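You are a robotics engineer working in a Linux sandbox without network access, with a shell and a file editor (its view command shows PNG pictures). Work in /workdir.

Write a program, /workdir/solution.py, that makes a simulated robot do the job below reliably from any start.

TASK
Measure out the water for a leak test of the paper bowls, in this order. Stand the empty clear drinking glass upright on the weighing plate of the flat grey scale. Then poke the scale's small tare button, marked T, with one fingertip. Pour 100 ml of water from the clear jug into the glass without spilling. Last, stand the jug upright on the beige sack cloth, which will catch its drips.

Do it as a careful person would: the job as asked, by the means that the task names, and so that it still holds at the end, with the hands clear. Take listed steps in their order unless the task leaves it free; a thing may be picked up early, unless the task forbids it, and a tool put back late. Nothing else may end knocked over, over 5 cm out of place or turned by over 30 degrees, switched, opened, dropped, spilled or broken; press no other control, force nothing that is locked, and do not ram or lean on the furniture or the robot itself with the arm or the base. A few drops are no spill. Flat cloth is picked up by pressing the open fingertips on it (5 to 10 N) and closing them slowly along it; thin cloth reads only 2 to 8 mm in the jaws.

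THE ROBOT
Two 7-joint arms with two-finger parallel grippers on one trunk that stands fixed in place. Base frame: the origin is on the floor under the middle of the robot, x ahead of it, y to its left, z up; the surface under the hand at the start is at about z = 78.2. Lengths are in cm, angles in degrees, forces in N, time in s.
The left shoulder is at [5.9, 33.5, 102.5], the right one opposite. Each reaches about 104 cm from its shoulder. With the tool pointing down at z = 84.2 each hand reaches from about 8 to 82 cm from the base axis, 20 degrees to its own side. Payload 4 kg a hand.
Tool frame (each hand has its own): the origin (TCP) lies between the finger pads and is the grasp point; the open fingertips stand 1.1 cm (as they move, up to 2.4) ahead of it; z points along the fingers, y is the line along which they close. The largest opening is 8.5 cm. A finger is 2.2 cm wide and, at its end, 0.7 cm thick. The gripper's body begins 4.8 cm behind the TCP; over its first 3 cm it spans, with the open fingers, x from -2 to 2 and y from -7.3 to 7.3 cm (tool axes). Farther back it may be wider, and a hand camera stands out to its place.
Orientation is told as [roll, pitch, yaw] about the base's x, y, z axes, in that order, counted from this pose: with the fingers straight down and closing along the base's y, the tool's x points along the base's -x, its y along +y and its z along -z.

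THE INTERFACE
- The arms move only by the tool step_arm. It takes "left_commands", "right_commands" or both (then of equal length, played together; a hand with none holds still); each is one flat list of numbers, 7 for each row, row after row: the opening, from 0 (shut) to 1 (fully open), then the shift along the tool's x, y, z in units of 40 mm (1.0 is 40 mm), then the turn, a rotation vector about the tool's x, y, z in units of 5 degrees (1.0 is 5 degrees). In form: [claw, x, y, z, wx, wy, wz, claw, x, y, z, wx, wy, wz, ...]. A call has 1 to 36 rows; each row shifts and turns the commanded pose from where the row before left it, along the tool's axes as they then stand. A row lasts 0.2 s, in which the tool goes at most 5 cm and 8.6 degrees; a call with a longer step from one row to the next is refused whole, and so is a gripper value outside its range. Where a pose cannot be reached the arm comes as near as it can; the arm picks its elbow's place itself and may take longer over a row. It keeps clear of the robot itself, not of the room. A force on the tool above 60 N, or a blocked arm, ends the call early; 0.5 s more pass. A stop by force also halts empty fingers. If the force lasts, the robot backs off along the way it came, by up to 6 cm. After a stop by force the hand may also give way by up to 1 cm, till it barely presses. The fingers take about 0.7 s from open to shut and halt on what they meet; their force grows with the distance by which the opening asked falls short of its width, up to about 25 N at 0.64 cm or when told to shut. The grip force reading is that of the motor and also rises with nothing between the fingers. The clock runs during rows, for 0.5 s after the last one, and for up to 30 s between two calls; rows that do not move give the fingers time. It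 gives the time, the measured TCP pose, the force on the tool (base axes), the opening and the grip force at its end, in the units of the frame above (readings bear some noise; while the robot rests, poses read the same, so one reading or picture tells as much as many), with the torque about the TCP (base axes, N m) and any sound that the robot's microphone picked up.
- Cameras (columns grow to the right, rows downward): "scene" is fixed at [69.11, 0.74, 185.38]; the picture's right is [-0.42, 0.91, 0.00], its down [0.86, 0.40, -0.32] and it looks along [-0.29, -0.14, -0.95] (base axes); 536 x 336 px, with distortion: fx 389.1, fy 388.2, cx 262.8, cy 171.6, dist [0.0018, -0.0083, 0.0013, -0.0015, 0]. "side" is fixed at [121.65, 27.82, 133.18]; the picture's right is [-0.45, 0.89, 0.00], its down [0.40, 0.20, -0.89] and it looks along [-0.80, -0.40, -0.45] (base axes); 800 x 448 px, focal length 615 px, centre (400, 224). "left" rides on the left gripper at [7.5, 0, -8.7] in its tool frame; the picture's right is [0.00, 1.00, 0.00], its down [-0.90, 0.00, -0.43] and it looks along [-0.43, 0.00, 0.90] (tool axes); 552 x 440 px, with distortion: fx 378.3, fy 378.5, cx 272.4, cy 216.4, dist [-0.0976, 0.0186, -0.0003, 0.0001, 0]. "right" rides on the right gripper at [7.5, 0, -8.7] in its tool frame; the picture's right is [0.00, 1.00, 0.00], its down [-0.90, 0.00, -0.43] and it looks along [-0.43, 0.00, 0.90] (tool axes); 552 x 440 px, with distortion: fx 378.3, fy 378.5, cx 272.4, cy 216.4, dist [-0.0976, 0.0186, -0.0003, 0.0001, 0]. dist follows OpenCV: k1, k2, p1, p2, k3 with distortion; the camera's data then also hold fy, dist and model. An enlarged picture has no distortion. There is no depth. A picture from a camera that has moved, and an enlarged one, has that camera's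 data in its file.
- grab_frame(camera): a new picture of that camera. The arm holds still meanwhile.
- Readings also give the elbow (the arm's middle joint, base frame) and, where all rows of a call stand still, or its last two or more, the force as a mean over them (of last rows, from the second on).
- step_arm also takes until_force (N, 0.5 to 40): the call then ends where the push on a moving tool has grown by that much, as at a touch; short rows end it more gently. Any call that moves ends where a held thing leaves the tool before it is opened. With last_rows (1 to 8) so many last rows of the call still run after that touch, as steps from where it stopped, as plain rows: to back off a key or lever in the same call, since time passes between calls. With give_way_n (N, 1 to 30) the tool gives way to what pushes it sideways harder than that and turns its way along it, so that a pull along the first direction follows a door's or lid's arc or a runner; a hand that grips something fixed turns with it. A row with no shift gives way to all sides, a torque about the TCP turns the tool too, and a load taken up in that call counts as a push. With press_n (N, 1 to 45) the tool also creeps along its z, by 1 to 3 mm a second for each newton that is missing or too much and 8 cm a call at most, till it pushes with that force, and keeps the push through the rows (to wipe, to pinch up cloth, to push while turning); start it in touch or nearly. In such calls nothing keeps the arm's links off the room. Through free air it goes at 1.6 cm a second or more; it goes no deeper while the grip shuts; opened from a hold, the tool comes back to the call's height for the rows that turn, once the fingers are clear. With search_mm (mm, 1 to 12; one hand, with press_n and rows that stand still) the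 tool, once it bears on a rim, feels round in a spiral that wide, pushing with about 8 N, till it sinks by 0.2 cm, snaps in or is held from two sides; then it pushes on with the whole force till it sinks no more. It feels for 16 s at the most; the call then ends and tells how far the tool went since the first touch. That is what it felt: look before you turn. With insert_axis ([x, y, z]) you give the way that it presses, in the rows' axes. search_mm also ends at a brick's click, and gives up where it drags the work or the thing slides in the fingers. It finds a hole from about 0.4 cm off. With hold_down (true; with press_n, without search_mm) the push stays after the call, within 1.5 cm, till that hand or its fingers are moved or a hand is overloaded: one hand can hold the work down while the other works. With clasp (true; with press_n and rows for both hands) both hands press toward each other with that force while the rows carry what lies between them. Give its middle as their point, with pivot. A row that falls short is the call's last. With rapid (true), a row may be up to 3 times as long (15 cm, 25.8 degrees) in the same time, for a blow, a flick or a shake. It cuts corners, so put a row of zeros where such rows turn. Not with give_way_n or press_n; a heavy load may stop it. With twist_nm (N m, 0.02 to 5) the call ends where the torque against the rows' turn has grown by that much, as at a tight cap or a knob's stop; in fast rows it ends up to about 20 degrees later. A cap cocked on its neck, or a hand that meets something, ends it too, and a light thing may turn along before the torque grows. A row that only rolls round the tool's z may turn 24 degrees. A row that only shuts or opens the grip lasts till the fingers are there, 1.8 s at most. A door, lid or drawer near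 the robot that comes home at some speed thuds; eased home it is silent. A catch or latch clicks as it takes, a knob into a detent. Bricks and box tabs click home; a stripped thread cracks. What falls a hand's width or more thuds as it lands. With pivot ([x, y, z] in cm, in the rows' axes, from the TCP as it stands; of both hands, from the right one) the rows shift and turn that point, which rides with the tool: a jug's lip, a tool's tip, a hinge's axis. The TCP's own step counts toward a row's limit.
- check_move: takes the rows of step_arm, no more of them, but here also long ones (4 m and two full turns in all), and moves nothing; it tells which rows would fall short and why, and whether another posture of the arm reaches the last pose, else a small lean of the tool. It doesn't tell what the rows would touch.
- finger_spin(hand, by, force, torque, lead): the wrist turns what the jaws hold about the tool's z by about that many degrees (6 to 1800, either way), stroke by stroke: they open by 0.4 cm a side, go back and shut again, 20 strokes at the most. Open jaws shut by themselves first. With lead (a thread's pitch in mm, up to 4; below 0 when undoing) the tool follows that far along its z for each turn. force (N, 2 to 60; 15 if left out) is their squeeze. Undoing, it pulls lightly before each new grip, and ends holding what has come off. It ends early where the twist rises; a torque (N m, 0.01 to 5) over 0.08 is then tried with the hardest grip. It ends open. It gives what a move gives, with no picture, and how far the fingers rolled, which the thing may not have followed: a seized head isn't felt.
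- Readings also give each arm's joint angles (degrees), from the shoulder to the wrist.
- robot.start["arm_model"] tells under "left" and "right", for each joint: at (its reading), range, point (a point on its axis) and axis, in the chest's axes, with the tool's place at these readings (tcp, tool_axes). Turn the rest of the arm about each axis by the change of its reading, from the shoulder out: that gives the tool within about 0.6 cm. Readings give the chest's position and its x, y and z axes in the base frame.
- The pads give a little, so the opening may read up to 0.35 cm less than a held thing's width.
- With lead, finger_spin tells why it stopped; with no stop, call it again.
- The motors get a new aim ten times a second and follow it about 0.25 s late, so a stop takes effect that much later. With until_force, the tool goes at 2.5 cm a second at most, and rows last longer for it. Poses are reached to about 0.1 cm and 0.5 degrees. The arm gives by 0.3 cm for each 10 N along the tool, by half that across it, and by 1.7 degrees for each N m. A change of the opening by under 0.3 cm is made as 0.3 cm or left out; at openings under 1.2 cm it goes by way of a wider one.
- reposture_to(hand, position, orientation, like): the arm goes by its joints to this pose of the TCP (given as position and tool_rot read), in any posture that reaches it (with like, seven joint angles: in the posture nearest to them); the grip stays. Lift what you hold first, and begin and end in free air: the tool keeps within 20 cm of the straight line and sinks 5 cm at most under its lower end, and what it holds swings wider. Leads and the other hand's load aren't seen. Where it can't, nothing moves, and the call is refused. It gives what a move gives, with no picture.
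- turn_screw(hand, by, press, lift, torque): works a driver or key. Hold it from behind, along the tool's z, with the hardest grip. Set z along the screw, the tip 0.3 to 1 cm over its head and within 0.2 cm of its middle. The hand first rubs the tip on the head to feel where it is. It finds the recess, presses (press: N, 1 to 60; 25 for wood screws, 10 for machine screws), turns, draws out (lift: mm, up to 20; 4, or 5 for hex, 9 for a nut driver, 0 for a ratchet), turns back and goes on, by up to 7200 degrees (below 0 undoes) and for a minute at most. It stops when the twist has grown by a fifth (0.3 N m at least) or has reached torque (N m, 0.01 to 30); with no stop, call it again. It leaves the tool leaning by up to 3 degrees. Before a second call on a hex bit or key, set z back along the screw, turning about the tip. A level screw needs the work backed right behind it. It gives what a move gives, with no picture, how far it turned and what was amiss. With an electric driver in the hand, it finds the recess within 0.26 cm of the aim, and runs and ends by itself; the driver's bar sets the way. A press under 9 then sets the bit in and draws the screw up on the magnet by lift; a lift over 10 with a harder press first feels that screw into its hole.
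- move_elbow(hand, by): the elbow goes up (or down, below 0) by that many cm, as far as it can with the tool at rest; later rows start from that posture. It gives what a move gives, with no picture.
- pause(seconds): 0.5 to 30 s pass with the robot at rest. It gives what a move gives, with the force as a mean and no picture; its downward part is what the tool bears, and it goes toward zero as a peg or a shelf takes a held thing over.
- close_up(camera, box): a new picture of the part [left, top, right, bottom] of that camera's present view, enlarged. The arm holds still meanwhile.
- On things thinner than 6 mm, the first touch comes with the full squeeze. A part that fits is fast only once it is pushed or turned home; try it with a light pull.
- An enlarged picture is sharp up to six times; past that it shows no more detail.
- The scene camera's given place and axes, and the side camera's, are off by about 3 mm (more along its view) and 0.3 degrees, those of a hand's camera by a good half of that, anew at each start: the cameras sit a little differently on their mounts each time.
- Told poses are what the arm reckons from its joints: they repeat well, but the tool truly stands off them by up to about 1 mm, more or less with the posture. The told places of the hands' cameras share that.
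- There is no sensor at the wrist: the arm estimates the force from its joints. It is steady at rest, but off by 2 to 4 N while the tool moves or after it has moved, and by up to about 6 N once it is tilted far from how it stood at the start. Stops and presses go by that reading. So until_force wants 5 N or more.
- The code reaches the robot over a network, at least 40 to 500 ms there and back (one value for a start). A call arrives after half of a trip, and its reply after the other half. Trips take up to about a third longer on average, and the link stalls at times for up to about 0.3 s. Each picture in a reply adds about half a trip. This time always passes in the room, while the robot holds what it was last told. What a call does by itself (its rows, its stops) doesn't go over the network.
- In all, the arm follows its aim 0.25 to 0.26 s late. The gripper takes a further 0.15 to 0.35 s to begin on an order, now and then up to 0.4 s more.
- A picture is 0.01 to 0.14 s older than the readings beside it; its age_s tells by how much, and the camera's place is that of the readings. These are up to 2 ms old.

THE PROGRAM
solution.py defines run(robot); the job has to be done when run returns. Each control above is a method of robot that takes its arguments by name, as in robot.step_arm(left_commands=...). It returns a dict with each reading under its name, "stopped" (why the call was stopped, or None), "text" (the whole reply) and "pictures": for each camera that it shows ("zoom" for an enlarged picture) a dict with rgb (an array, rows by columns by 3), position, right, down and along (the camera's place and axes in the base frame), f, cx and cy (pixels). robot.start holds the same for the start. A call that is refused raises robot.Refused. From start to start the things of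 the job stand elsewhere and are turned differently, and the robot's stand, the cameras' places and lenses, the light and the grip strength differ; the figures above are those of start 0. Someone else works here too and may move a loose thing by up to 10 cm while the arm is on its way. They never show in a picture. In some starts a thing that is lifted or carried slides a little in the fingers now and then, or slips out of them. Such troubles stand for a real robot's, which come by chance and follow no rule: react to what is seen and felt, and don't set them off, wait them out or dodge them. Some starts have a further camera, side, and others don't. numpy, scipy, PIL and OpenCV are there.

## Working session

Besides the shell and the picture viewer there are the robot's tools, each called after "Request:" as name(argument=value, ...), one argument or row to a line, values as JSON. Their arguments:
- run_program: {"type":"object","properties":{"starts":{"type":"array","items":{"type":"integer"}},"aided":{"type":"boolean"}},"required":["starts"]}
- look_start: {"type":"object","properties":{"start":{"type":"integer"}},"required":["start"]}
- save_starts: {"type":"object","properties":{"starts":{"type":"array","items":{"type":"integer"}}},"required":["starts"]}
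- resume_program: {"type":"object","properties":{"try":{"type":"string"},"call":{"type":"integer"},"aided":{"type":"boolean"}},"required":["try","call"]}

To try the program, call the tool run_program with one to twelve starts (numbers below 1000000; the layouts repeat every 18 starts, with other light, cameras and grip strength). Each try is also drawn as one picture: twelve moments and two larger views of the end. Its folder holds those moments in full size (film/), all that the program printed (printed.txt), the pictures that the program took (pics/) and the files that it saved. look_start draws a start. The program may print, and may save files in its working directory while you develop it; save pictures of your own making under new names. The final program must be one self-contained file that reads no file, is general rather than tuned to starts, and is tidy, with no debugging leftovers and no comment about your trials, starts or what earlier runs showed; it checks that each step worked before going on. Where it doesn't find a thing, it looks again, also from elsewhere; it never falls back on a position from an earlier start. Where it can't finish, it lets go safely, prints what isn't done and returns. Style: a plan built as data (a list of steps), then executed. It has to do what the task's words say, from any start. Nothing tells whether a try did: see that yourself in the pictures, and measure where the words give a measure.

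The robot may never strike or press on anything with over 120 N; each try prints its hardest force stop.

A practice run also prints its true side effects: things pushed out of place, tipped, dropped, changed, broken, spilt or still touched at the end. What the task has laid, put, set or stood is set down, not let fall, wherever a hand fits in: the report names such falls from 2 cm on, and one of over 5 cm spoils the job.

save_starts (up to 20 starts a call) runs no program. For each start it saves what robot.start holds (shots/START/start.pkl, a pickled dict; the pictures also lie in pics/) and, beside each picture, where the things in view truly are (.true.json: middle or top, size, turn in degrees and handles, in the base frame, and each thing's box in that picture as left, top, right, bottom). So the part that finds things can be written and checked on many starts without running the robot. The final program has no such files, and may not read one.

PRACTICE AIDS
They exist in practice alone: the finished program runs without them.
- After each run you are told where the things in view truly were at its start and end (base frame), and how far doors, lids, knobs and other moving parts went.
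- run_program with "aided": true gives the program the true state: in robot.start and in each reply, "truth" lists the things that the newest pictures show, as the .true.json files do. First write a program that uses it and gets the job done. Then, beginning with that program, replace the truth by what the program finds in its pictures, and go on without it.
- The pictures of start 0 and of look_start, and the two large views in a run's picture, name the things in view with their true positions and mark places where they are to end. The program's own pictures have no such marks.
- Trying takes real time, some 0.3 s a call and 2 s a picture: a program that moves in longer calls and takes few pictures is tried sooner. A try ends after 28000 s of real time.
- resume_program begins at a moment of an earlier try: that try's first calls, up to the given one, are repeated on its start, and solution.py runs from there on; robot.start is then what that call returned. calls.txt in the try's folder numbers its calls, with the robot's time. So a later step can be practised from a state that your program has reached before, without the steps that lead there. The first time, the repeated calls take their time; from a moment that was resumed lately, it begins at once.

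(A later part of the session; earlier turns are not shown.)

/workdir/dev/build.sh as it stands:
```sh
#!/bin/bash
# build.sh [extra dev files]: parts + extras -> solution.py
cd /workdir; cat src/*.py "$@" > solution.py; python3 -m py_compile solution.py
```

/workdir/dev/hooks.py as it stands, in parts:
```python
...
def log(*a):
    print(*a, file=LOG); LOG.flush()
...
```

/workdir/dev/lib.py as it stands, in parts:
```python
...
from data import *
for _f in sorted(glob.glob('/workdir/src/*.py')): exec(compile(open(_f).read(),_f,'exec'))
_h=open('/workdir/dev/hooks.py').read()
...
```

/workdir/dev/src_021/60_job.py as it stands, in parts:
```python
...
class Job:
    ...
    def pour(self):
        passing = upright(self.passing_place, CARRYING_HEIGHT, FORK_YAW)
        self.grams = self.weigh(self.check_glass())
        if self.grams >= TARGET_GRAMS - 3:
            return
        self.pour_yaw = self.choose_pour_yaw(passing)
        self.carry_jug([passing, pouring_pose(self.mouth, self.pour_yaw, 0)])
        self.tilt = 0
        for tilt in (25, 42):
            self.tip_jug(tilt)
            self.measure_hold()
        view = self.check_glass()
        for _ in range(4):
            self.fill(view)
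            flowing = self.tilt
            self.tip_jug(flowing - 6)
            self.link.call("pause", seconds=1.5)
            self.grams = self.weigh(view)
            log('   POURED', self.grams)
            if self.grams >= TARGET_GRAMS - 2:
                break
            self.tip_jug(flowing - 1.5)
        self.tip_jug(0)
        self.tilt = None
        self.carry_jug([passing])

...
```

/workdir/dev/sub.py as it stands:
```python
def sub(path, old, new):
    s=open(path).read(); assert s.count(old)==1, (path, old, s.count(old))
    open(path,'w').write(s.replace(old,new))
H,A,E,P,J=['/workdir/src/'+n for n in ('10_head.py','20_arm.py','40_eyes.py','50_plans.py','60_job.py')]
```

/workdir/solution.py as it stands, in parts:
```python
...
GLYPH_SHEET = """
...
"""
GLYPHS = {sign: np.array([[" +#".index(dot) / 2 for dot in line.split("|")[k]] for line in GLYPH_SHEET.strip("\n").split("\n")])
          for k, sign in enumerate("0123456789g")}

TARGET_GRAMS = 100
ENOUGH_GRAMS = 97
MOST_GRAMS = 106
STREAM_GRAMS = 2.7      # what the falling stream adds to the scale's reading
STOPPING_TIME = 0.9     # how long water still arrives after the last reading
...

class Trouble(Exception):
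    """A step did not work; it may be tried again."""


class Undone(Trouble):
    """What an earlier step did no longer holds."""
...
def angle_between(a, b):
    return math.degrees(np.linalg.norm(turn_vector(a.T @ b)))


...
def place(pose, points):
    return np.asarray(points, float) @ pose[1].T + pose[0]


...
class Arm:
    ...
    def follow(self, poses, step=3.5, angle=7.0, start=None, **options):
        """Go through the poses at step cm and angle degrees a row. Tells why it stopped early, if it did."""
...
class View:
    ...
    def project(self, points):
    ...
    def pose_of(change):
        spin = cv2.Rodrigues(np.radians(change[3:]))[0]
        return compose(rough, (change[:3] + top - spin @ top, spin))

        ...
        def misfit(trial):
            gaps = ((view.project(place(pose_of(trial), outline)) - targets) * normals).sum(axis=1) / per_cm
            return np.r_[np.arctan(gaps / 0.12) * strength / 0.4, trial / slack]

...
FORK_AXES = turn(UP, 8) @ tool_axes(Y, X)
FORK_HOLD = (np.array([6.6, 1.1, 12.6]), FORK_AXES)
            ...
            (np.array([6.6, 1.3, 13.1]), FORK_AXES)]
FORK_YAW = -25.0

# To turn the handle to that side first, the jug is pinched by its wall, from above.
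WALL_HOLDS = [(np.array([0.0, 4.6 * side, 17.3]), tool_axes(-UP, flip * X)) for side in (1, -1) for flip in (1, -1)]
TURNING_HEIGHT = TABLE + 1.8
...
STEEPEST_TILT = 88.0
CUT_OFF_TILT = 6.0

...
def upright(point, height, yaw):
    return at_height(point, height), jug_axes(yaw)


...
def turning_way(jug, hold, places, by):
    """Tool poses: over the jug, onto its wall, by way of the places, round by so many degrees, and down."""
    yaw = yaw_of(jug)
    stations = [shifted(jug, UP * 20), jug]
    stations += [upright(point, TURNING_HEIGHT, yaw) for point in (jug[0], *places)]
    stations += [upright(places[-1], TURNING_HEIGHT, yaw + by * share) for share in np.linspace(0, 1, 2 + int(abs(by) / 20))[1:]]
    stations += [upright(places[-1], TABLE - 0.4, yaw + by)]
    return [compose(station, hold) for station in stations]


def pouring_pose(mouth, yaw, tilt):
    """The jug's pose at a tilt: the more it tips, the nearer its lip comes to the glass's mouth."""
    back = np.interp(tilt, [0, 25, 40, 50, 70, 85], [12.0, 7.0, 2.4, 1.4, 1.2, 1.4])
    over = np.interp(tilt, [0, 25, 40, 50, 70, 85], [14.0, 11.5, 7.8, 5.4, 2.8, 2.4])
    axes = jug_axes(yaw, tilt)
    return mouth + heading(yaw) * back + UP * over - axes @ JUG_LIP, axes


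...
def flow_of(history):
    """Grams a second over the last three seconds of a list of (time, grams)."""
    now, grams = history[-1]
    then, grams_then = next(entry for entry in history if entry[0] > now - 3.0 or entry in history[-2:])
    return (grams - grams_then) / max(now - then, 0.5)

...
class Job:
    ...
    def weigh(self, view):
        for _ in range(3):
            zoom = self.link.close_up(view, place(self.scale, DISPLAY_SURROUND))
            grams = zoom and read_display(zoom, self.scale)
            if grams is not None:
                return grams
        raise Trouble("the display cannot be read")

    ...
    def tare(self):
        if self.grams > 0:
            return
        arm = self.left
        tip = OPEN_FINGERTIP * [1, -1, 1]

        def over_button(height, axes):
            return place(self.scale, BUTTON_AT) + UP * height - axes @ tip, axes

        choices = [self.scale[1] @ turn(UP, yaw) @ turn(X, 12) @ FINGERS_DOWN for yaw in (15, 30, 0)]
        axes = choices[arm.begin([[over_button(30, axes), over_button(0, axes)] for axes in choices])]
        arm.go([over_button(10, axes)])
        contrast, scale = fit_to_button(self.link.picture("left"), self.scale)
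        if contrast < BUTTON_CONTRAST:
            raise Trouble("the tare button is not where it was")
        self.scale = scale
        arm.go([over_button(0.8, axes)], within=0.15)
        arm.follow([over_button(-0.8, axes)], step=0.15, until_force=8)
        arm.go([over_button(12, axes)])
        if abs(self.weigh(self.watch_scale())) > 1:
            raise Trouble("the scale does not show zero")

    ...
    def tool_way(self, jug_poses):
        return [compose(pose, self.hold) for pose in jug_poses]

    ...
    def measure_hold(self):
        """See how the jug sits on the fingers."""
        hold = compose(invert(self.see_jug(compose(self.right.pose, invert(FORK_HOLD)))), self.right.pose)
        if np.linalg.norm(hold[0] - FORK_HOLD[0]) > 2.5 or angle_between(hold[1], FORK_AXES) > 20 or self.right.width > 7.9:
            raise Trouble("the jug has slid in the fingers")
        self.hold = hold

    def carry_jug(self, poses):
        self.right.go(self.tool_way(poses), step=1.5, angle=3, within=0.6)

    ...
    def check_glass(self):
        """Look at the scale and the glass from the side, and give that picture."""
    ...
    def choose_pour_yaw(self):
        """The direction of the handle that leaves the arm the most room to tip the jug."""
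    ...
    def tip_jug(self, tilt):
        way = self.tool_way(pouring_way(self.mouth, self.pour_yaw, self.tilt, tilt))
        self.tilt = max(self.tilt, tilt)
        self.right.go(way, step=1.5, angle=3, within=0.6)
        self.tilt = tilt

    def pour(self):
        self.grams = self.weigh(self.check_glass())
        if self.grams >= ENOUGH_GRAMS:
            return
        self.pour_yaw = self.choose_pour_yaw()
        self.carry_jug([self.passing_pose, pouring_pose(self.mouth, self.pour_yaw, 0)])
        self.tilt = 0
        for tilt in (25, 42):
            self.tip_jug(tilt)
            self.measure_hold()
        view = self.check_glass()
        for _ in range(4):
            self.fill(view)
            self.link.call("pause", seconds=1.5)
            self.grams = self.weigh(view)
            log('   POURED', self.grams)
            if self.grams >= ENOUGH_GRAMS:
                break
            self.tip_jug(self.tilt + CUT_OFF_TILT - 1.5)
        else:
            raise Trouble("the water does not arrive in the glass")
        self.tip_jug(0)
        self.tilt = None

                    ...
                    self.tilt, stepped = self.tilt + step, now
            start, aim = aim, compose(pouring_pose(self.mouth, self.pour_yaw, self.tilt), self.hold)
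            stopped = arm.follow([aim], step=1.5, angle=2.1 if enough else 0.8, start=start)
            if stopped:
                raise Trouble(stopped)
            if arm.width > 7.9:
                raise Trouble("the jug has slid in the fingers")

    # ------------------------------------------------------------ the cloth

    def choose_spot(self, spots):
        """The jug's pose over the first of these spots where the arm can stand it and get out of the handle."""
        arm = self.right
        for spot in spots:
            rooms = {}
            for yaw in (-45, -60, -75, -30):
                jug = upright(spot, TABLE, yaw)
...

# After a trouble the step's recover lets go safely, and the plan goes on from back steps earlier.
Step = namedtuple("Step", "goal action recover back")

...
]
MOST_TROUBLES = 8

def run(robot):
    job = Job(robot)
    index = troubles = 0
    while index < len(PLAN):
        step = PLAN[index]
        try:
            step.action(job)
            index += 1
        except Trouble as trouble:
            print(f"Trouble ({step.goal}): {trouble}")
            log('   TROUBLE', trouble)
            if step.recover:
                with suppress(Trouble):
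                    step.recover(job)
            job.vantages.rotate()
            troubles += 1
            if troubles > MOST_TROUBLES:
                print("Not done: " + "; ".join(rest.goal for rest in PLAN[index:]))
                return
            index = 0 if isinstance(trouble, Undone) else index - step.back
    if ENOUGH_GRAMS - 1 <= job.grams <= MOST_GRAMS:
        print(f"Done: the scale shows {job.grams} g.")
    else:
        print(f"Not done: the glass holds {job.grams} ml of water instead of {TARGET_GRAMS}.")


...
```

```bash
cd /workdir/dev && cp -r ../src src_030 && python3 - <<'E'
from sub import *
s=open(J).read()
a=s.index('    def pour(self):'); b=s.index('    # ------------------------------------------------------------ the cloth')
s=s[:a]+'''    def tip_through(self, tilts):
        """One row for each tilt, counted from the last aim, so that steps too small to move the arm add up."""
        if max(tilts) > STEEPEST_TILT:
            raise Trouble("the jug gives no more water")
        start, *way = self.tool_way(pouring_pose(self.mouth, self.pour_yaw, tilt) for tilt in (self.tilt, *tilts))
        self.tilt = tilts[-1]
        stopped = self.right.follow(way, start=start)
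        if stopped or self.right.width > SLID_WIDTH:
            raise Trouble(stopped or "the jug has slid in the fingers")

    def pour(self):
        self.grams = self.weigh(self.check_glass())
        if self.grams >= ENOUGH_GRAMS:
            return
        self.pour_yaw = self.choose_pour_yaw()
        self.carry_jug([self.passing_pose, pouring_pose(self.mouth, self.pour_yaw, 0)])
        self.tilt = 0
        for tilt in (25, 42):
            self.tip_jug(tilt)
            self.measure_hold()
        view = self.check_glass()
        self.tip_jug(45)
        self.fill(view)
        self.top_up(view)
        self.tip_jug(0)
        self.tilt = None

    def fill(self, view):
        """Tip the jug on until water runs, and keep the flow the smaller the less is missing."""
        history, stepped = [], -math.inf
        while True:
            self.grams = self.weigh(view)
            now = self.link.readings["clock"]
            history.append((now, self.grams))
            flow = flow_of(history)
            missing = TARGET_GRAMS - self.grams - flow * STOPPING_TIME
            log('   FILL t %.2f tilt %.2f g %d flow %.1f' % (now, self.tilt, self.grams, flow), 'w', self.right.width)
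            if missing < TOP_UP_GRAMS:
                return
            if self.grams < history[0][1] + 2:
                step = min(missing / 50, 1.5)
            else:
                step = 0.12 * (np.clip(missing / 9, 2.0, 5.0) - flow)
            if step > 0.04 and now - stepped > 1.8:
                stepped = now
            else:
                step = 0.0
            self.tip_through([self.tilt + step])

    def top_up(self, view):
        """Add the last few grams in short dashes, weighing at rest after each. A dash that gave little goes deeper."""
        brink, dash = self.tilt, []
        while True:
            before = self.grams
            self.tip_through(dash + [brink - CUT_OFF_TILT / 2] + [brink - CUT_OFF_TILT] * 6)
            self.grams = self.weigh(view)
            log('   DASH', len(dash), 'brink %.2f' % brink, before, '->', self.grams)
            missing = TARGET_GRAMS - self.grams
            if missing <= 1:
                log('   POURED', self.grams)
                return
            if dash and self.grams - before < missing / 3:
                brink += 0.3
            dash = [brink - CUT_OFF_TILT / 2] + [brink] * min(missing, 5)

'''+s[b:]
s=s.replace('self.right.width > 7.9:','self.right.width > SLID_WIDTH:')
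open(J,'w').write(s)
s=open(H).read()
a=s.index('STREAM_GRAMS'); b=s.index('\n\nclass Trouble')
s=s[:a]+'''TOP_UP_GRAMS = 10       # what the steady stream leaves to be added in dashes
STOPPING_TIME = 0.9     # how long water still arrives after the last reading
'''+s[b:]
open(H,'w').write(s)
sub(P,'CUT_OFF_TILT = 6.0','CUT_OFF_TILT = 4.0')
sub(P,'FORK_YAW = -25.0\n','FORK_YAW = -25.0\nSLID_WIDTH = 7.9\n')
E
cd /workdir && dev/build.sh dev/hooks.py dev/spy.py && grep -n "STREAM_GRAMS\|SURGE" solution.py
```

```text
(no output)
```

Request:
run_program(
  starts=[218,215,219,220],
  aided=true,
)

```text
start 218: the program ran to its end; ended at 369 s after 243 calls; force stops 0; side effects: none; picture: runs/031_start218/film.png
truly, at the start (base frame, cm): tumbler middle [51.9, 21.3, 82.8], turned 93.0 degrees; kitchen scale pan top [48.3, 5.0, 80.0], turned -90.0 degrees; kitchen scale tare button middle [37.9, -0.5, 80.1], slid to -0.0 (shut 0.0, open 0.2); water jug middle [40.5, -30.1, 88.7], turned -4.0 degrees; sack cloth middle [85.7, -20.9, 79.0], its own corners [[74.3, 10.0, 78.3], [59.2, -34.9, 78.5], [96.3, -52.5, 79.4], [112.5, -4.9, 78.8]], 94% lying open; kitchen scale middle [46.5, 5.0, 79.1], turned -90.0 degrees
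truly, at the end (base frame, cm): tumbler middle [48.4, 5.0, 84.6], turned 94.0 degrees; kitchen scale pan top [48.3, 5.0, 80.0], turned -90.0 degrees; kitchen scale tare button middle [37.9, -0.5, 80.1], slid to -0.0 (shut 0.0, open 0.2); water jug middle [81.2, -17.9, 88.8], turned -58.0 degrees; sack cloth middle [85.4, -21.1, 78.8], its own corners [[74.4, 10.1, 78.3], [58.7, -36.2, 78.5], [96.3, -52.4, 79.6], [112.6, -4.9, 78.8]], 96% lying open; kitchen scale middle [46.5, 5.0, 79.1], turned -90.0 degrees
truly, parts that move: kitchen scale tare button slides from 0 (shut) to 2 (open) mm: -0 at the start, -0 to 1.2 on the way, -0 at the end
Trouble (stand the glass on the weighing plate): the glass is not where it was
Done: the scale shows 99 g.

start 215: the program ran to its end; ended at 343 s after 236 calls; force stops 0; side effects: none; picture: runs/031_start215/film.png
truly, at the start (base frame, cm): tumbler middle [48.6, 20.7, 82.8], turned -39.0 degrees; kitchen scale pan top [43.3, 5.0, 80.0], turned -90.0 degrees; kitchen scale tare button middle [32.9, -0.5, 80.1], slid to -0.0 (shut 0.0, open 0.2); water jug middle [41.3, -25.9, 88.7], turned -76.0 degrees; sack cloth middle [80.7, -20.9, 79.0], its own corners [[69.3, 10.1, 78.3], [54.2, -34.8, 78.5], [91.3, -52.5, 79.4], [107.5, -4.9, 78.8]], 94% lying open; kitchen scale middle [41.5, 5.0, 79.1], turned -90.0 degrees; paper offcut middle [61.3, 26.8, 78.7], turned -89.0 degrees; paper offcut middle [64.6, 24.5, 78.5], turned -86.0 degrees; paper offcut middle [60.2, 32.3, 78.5], turned -90.0 degrees; long paper trimming middle [63.6, 31.0, 79.2], its own corners [[56.8, 36.6, 79.0], [60.0, 32.0, 79.6], [71.0, 26.0, 78.5], [57.9, 37.5, 78.9]], 100% lying open; paper offcut middle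 [65.1, 28.7, 78.7], turned -90.0 degrees; paper offcut middle [62.3, 33.0, 78.7], turned -90.0 degrees; paper offcut middle [63.4, 32.4, 78.9], turned -89.0 degrees; paper offcut middle [62.0, 36.6, 80.9], turned -99.0 degrees; paper offcut middle [70.4, 31.3, 80.6], turned -90.0 degrees; paper offcut middle [61.6, 37.9, 78.4], turned -90.0 degrees
truly, at the end (base frame, cm): tumbler middle [43.5, 4.9, 84.6], turned -40.0 degrees; kitchen scale pan top [43.3, 5.0, 80.0], turned -90.0 degrees; kitchen scale tare button middle [32.9, -0.5, 80.1], slid to -0.0 (shut 0.0, open 0.2); water jug middle [77.2, -20.0, 88.8], turned -59.0 degrees; sack cloth middle [80.4, -21.1, 78.8], its own corners [[69.3, 10.0, 78.3], [53.6, -36.2, 78.5], [91.3, -52.4, 79.5], [107.6, -4.9, 78.8]], 96% lying open; kitchen scale middle [41.5, 5.0, 79.1], turned -90.0 degrees
truly, parts that move: kitchen scale tare button slides from 0 (shut) to 2 (open) mm: -0 at the start, -0 to 2 on the way, -0 at the end
Done: the scale shows 100 g.

start 219: the program ran to its end; ended at 308 s after 216 calls; force stops 0; side effects: none; picture: runs/031_start219/film.png
truly, at the start (base frame, cm): tumbler middle [30.0, 43.5, 82.8], turned -149.0 degrees; kitchen scale pan top [38.3, 0.0, 80.0], turned -90.0 degrees; kitchen scale tare button middle [27.9, -5.5, 80.1], slid to -0.0 (shut 0.0, open 0.2); water jug middle [34.0, -34.0, 88.7], turned -35.0 degrees; sack cloth middle [75.7, -25.9, 79.0], its own corners [[64.3, 5.0, 78.3], [49.2, -39.8, 78.5], [86.3, -57.5, 79.4], [102.5, -9.9, 78.8]], 94% lying open; paper offcut middle [56.3, 21.8, 78.7], turned -89.0 degrees; paper offcut middle [55.2, 27.3, 78.5], turned -90.0 degrees; long paper trimming middle [58.6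, 26.0, 79.2], its own corners [[51.8, 31.6, 79.0], [55.0, 27.0, 79.6], [66.0, 21.0, 78.5], [52.9, 32.5, 78.9]], 100% lying open; paper offcut middle [57.0, 31.6, 80.9], turned -99.0 degrees; paper offcut middle [59.6, 19.4, 78.5], turned -86.0 degrees; paper offcut middle [57.4, 28.0, 78.7], turned -90.0 degrees; paper offcut middle [60.1, 23.7, 78.7], turned -90.0 degrees; paper offcut middle [58.4, 27.4, 78.9], turned -89.0 degrees; kitchen scale middle [36.5, 0.0, 79.1], turned -90.0 degrees; paper offcut middle [65.4, 26.3, 80.6], turned -90.0 degrees; paper offcut middle [56.6, 32.9, 78.4], turned -90.0 degrees
truly, at the end (base frame, cm): tumbler middle [38.2, -0.2, 84.6], turned -152.0 degrees; kitchen scale pan top [38.3, 0.0, 80.0], turned -90.0 degrees; kitchen scale tare button middle [27.9, -5.5, 80.1], slid to -0.0 (shut 0.0, open 0.2); water jug middle [73.4, -19.5, 88.8], turned -59.0 degrees; sack cloth middle [75.4, -26.1, 78.8], its own corners [[64.3, 5.1, 78.3], [48.7, -41.3, 78.5], [86.3, -57.4, 79.6], [102.6, -10.0, 78.8]], 96% lying open; kitchen scale middle [36.5, 0.0, 79.1], turned -90.0 degrees
truly, parts that move: kitchen scale tare button slides from 0 (shut) to 2 (open) mm: -0 at the start, -0 to 2 on the way, -0 at the end
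Done: the scale shows 99 g.

start 220: the program ran to its end; ended at 295 s after 272 calls; force stops 0; side effects: none; picture: runs/031_start220/film.png
truly, at the start (base frame, cm): tumbler middle [39.1, 35.5, 82.8], turned 33.0 degrees; kitchen scale pan top [43.3, 5.0, 80.0], turned -90.0 degrees; kitchen scale tare button middle [32.9, -0.5, 80.1], slid to -0.0 (shut 0.0, open 0.2); water jug middle [44.7, -25.9, 88.7], turned -88.0 degrees; sack cloth middle [80.7, -20.9, 79.0], its own corners [[69.3, 10.1, 78.3], [54.2, -34.8, 78.5], [91.3, -52.5, 79.4], [107.5, -4.9, 78.8]], 94% lying open; kitchen scale middle [41.5, 5.0, 79.1], turned -90.0 degrees
truly, at the end (base frame, cm): tumbler middle [43.4, 4.8, 84.6], turned 33.0 degrees; kitchen scale pan top [43.3, 5.0, 80.0], turned -90.0 degrees; kitchen scale tare button middle [32.9, -0.5, 80.1], slid to -0.0 (shut 0.0, open 0.2); water jug middle [77.0, -19.8, 88.8], turned -59.0 degrees; sack cloth middle [80.4, -21.1, 78.8], its own corners [[69.3, 10.1, 78.3], [53.6, -36.2, 78.5], [91.3, -52.4, 79.6], [107.6, -4.9, 78.8]], 96% lying open; kitchen scale middle [41.5, 5.0, 79.1], turned -90.0 degrees
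truly, parts that move: kitchen scale tare button slides from 0 (shut) to 2 (open) mm: -0 at the start, -0 to 2 on the way, -0 at the end
Done: the scale shows 100 g.
```

```bash
cd /workdir; cat > dev/dashes.sh <<'E'
#!/bin/bash
for d in "$@"; do echo -n "$(basename $d): "; grep -h "FILL" $d/log.txt | tail -5 | awk '{printf "%s ",$7}'; grep -h DASH $d/log.txt | awk '{printf "| %sx%s>%s ",$2,$4,$7}'; echo; done
E
chmod +x dev/dashes.sh; dev/dashes.sh runs/031_*
```

```text
031_start215: 80 83 85 87 89 | 0x71.44>88 | 6x71.44>92 | 6x71.44>95 | 6x71.44>100 
031_start218: 86 84 86 88 90 | 0x71.58>94 | 6x71.58>99 
031_start219: 78 83 86 87 89 | 0x71.42>88 | 6x71.42>90 | 6x71.72>93 | 6x71.72>98 | 3x71.72>99 
031_start220: 86 87 88 89 90 | 0x71.66>89 | 6x71.66>92 | 6x71.66>95 | 6x71.66>97 | 4x71.66>100 
```

```bash
cd /workdir; for d in runs/02[2-9]_* runs/03*; do grep -h "step_arm tare l" $d/log.txt | sed -E "s/.*t[0-9.]+ \[[^ ]+ [^ ]+ ([0-9.]+)\].*F \[[^ ]+ [^ ]+ ([-0-9.]+)\] w ([0-9.]+).*q \[[^]]*\] ?(stopped in row [0-9]+)?.*/$(basename $d | cut -c10-) \1 F\2 \4/" | tr '\n' ';' ; done | sed 's/stopped in row /r/g'; echo; grep -c "does not show zero" runs/0*/printed.txt | grep -v ":0"
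```

```text
200 81.9 F5.5 ;201 81.8 F3.9 ;202 81.9 F4.4 ;203 81.8 F5.0 ;204 82.0 F1.3 r11;205 81.9 F5.4 ;206 81.8 F7.7 ;207 81.9 F8.4 ;203 81.9 F6.3 ;208 82.2 F4.6 r11;209 81.8 F4.8 ;210 81.8 F8.0 ;211 81.8 F5.9 ;212 81.8 F4.8 ;203 81.8 F6.4 ;208 82.1 F4.6 r12;213 81.8 F7.2 ;214 81.8 F6.7 ;215 81.8 F6.5 ;216 82.1 F4.0 r11;217 81.8 F4.5 ;218 81.8 F8.1 ;219 81.8 F5.4 ;220 81.8 F5.7 ;221 81.9 F2.6 r12;222 81.8 F6.9 ;223 81.8 F6.8 ;224 81.9 F4.9 ;225 81.8 F4.6 ;226 81.8 F5.5 ;227 81.7 F5.7 ;215 81.8 F6.0 ;218 82.0 F4.1 r11;219 81.8 F6.6 ;220 81.8 F5.7 ;
```

```bash
cd /workdir/dev && python3 - <<'E'
from sub import *
sub(J,'arm.follow([over_button(-0.8, axes)], step=0.15, until_force=8)','arm.follow([over_button(-1.05, axes)], step=0.15, until_force=12)')
sub(J,'MOST_TROUBLES = 8','MOST_TROUBLES = 12')
sub(H,'''ENOUGH_GRAMS = 97
MOST_GRAMS = 106
''','''TOLERANCE_GRAMS = 5
''')
sub(J,'''        if self.grams >= ENOUGH_GRAMS:
            return
''','''        if self.grams >= TARGET_GRAMS - 2:
            return
''')
sub(J,'    if ENOUGH_GRAMS - 1 <= job.grams <= MOST_GRAMS:','    if abs(job.grams - TARGET_GRAMS) <= TOLERANCE_GRAMS:')
sub(J,'''    def pour(self):
''','''    def weigh_water(self, view):
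        grams = self.weigh(view)
        if grams < self.grams - TOP_UP_GRAMS:
            raise Undone("the glass has left the scale")
        self.grams = grams

    def pour(self):
''')
sub(J,'''            self.grams = self.weigh(view)
            now =''','''            self.weigh_water(view)
            now =''')
sub(J,'''            self.grams = self.weigh(view)
            log('   DASH''','''            self.weigh_water(view)
            log('   DASH''')
E
cd /workdir; cat > dev/final.sh <<'E'
#!/bin/bash
cd /workdir; python3 - <<'P'
import glob,re
parts=[]
for f in sorted(glob.glob('src/*.py')):
    t=''.join(l for l in open(f) if 'NOTE' not in l and not re.match(r' *log\(',l))
    parts.append(t.strip('\n'))
s='\n\n\n'.join(parts)+'\n'
s=re.sub(r'\n{4,}','\n\n\n',s)
open('solution.py','w').write(s)
P
python3 -m py_compile solution.py
E
dev/final.sh; wc solution.py; awk 'length>125{print FNR": "length}' solution.py; python3 -m pyflakes solution.py 2>&1 | head; python3 - <<'E'
import re,ast
s=open('/workdir/solution.py').read()
t=ast.parse(s)
names=set()
for n in ast.walk(t):
    if isinstance(n,(ast.FunctionDef,ast.ClassDef)): names.add(n.name)
for n in t.body:
    if isinstance(n,ast.Assign):
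        for x in ast.walk(n.targets[0]):
            if isinstance(x,ast.Name): names.add(x.id)
    if isinstance(n,(ast.Import,ast.ImportFrom)):
        for a in n.names: names.add(a.asname or a.name)
print([n for n in names if len(re.findall(r'\b'+n+r'\b',s))<2])
print(re.findall(r'.*(?:truth|open\(|json|pickle|start \d|trial|earlier run).*',s))
E
sed -n '/def check_glass/,/the cloth$/p' solution.py
```

```text
 1250  6452 55042 solution.py
56: 128
739: 129
1044: 131
python3.13: No module named pyflakes
['run']
['        def misfit(trial):', '            gaps = ((view.project(place(pose_of(trial), outline)) - targets) * normals).sum(axis=1) / per_cm', '            return np.r_[np.arctan(gaps / 0.12) * strength / 0.4, trial / slack]']
    def check_glass(self):
        """Look at the scale and the glass from the side, and give that picture."""
        view = self.watch_scale()
        zoom = self.link.close_up(view, around_rim(GLASS, (self.glass, np.eye(3))))
        glass = zoom and find_glass(zoom, self.glass, 2, self.scale)
        if glass is None or level_distance(glass, self.glass) > 1.2:
            raise Undone("the glass is not where it was")
        return view

    def choose_pour_yaw(self):
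        """The direction of the handle that leaves the arm the most room to tip the jug."""
        arm = self.right
        ways = {yaw: self.tool_way([self.passing_pose] + pouring_way(self.mouth, yaw, 0, STEEPEST_TILT))
                for yaw in range(-50, 6, 5)}
        rooms = {yaw: arm.chain.trace(arm.joints, way, JUG_KILOS) for yaw, way in ways.items()}
        for yaw in sorted(rooms, key=rooms.get, reverse=True)[:5]:
            if arm.can_follow(ways[yaw]):
                return yaw
        raise Trouble("the arm cannot tip the jug over the glass")

    def tip_jug(self, tilt):
        way = self.tool_way(pouring_way(self.mouth, self.pour_yaw, self.tilt, tilt))
        self.tilt = max(self.tilt, tilt)
        self.right.go(way, step=1.5, angle=3, within=0.6)
        self.tilt = tilt

    def tip_through(self, tilts):
        """One row for each tilt, counted from the last aim, so that steps too small to move the arm add up."""
        if max(tilts) > STEEPEST_TILT:
            raise Trouble("the jug gives no more water")
        start, *way = self.tool_way(pouring_pose(self.mouth, self.pour_yaw, tilt) for tilt in (self.tilt, *tilts))
        self.tilt = tilts[-1]
        stopped = self.right.follow(way, start=start)
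        if stopped or self.right.width > SLID_WIDTH:
            raise Trouble(stopped or "the jug has slid in the fingers")

    def weigh_water(self, view):
        grams = self.weigh(view)
        if grams < self.grams - TOP_UP_GRAMS:
            raise Undone("the glass has left the scale")
        self.grams = grams

    def pour(self):
        self.grams = self.weigh(self.check_glass())
        if self.grams >= TARGET_GRAMS - 2:
            return
        self.pour_yaw = self.choose_pour_yaw()
        self.carry_jug([self.passing_pose, pouring_pose(self.mouth, self.pour_yaw, 0)])
        self.tilt = 0
        for tilt in (25, 42):
            self.tip_jug(tilt)
            self.measure_hold()
        view = self.check_glass()
        self.tip_jug(45)
        self.fill(view)
        self.top_up(view)
        self.tip_jug(0)
        self.tilt = None

    def fill(self, view):
        """Tip the jug on until water runs, and keep the flow the smaller the less is missing."""
        history, stepped = [], -math.inf
        while True:
            self.weigh_water(view)
            now = self.link.readings["clock"]
            history.append((now, self.grams))
            flow = flow_of(history)
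            missing = TARGET_GRAMS - self.grams - flow * STOPPING_TIME
            if missing < TOP_UP_GRAMS:
                return
            if self.grams < history[0][1] + 2:
                step = min(missing / 50, 1.5)
            else:
                step = 0.12 * (np.clip(missing / 9, 2.0, 5.0) - flow)
            if step > 0.04 and now - stepped > 1.8:
                stepped = now
            else:
                step = 0.0
            self.tip_through([self.tilt + step])

    def top_up(self, view):
        """Add the last few grams in short dashes, weighing at rest after each. A dash that gave little goes deeper."""
        brink, dash = self.tilt, []
        while True:
            before = self.grams
            self.tip_through(dash + [brink - CUT_OFF_TILT / 2] + [brink - CUT_OFF_TILT] * 6)
            self.weigh_water(view)
            missing = TARGET_GRAMS - self.grams
            if missing <= 1:
                return
            if dash and self.grams - before < missing / 3:
                brink += 0.3
            dash = [brink - CUT_OFF_TILT / 2] + [brink] * min(missing, 5)

    # ------------------------------------------------------------ the cloth
```

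```bash
cd /workdir/dev && python3 - <<'E'
from sub import *
sub(J,'''            if step > 0.04 and now - stepped > 1.8:
                stepped = now
            else:
                step = 0.0
            self.tip_through([self.tilt + step])
''','''            due = step > 0.04 and now - stepped > 1.8
            stepped = now if due else stepped
            self.tip_through([self.tilt + step if due else self.tilt])
''')
sub(E,'''        def misfit(trial):
            gaps = ((view.project(place(pose_of(trial), outline)) - targets) * normals).sum(axis=1) / per_cm
            return np.r_[np.arctan(gaps / 0.12) * strength / 0.4, trial / slack]
''','''        def misfit(offset):
            gaps = ((view.project(place(pose_of(offset), outline)) - targets) * normals).sum(axis=1) / per_cm
            return np.r_[np.arctan(gaps / 0.12) * strength / 0.4, offset / slack]
''')
sub(H,'''GLYPHS = {sign: np.array([[" +#".index(dot) / 2 for dot in line.split("|")[k]] for line in GLYPH_SHEET.strip("\\n").split("\\n")])
          for k, sign in enumerate("0123456789g")}
''','''GLYPH_ROWS = [line.split("|") for line in GLYPH_SHEET.strip("\\n").split("\\n")]
GLYPHS = {sign: np.array([[" +#".index(dot) / 2 for dot in row[k]] for row in GLYPH_ROWS])
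          for k, sign in enumerate("0123456789g")}
''')
sub(P,'''    stations += [upright(places[-1], TURNING_HEIGHT, yaw + by * share) for share in np.linspace(0, 1, 2 + int(abs(by) / 20))[1:]]
''','''    stations += [upright(places[-1], TURNING_HEIGHT, yaw + part) for part in np.linspace(0, by, 2 + int(abs(by) / 20))[1:]]
''')
sub(J,'''        if np.linalg.norm(hold[0] - FORK_HOLD[0]) > 2.5 or angle_between(hold[1], FORK_AXES) > 20 or self.right.width > SLID_WIDTH:
''','''        askew = np.linalg.norm(hold[0] - FORK_HOLD[0]) > 2.5 or angle_between(hold[1], FORK_AXES) > 20
        if askew or self.right.width > SLID_WIDTH:
''')
sub(J,'''# After a trouble the step's recover lets go safely, and the plan goes on from back steps earlier.
''','''# After a trouble the step's recover lets go safely, the watching camera takes another vantage,
# and the plan goes on from back steps earlier.
''')
E
cd /workdir; dev/final.sh; cp solution.py dev/final_032.py; tail -45 solution.py
```

```text
        """Draw both hands well away, and see that the glass and its water are still on the scale."""
        self.right.rise(FREE_HEIGHT + 6)
        self.grams = self.weigh(self.check_glass())


# After a trouble the step's recover lets go safely, the watching camera takes another vantage,
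# and the plan goes on from back steps earlier.
Step = namedtuple("Step", "goal action recover back")

PLAN = [
    Step("make room for the left hand", Job.make_room, None, 0),
    Step("stand the glass on the weighing plate", Job.stand_glass, Job.leave_glass, 0),
    Step("poke the tare button", Job.tare, None, 1),
    Step("turn the jug's handle to the hand", Job.turn_jug, Job.leave_wall, 0),
    Step("take the jug by its handle", Job.take_jug, Job.give_up_jug, 1),
    Step("pour 100 ml into the glass", Job.pour, Job.give_up_jug, 2),
    Step("stand the jug on the cloth", Job.stand_jug, Job.give_up_jug, 3),
    Step("clear the hands", Job.clear_hands, None, 0),
]
MOST_TROUBLES = 12


def run(robot):
    job = Job(robot)
    index = troubles = 0
    while index < len(PLAN):
        step = PLAN[index]
        try:
            step.action(job)
            index += 1
        except Trouble as trouble:
            print(f"Trouble ({step.goal}): {trouble}")
            if step.recover:
                with suppress(Trouble):
                    step.recover(job)
            job.vantages.rotate()
            troubles += 1
            if troubles > MOST_TROUBLES:
                print("Not done: " + "; ".join(rest.goal for rest in PLAN[index:]))
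                return
            index = 0 if isinstance(trouble, Undone) else index - step.back
    if abs(job.grams - TARGET_GRAMS) <= TOLERANCE_GRAMS:
        print(f"Done: the scale shows {job.grams} g.")
    else:
        print(f"Not done: the glass holds {job.grams} ml of water instead of {TARGET_GRAMS}.")
```

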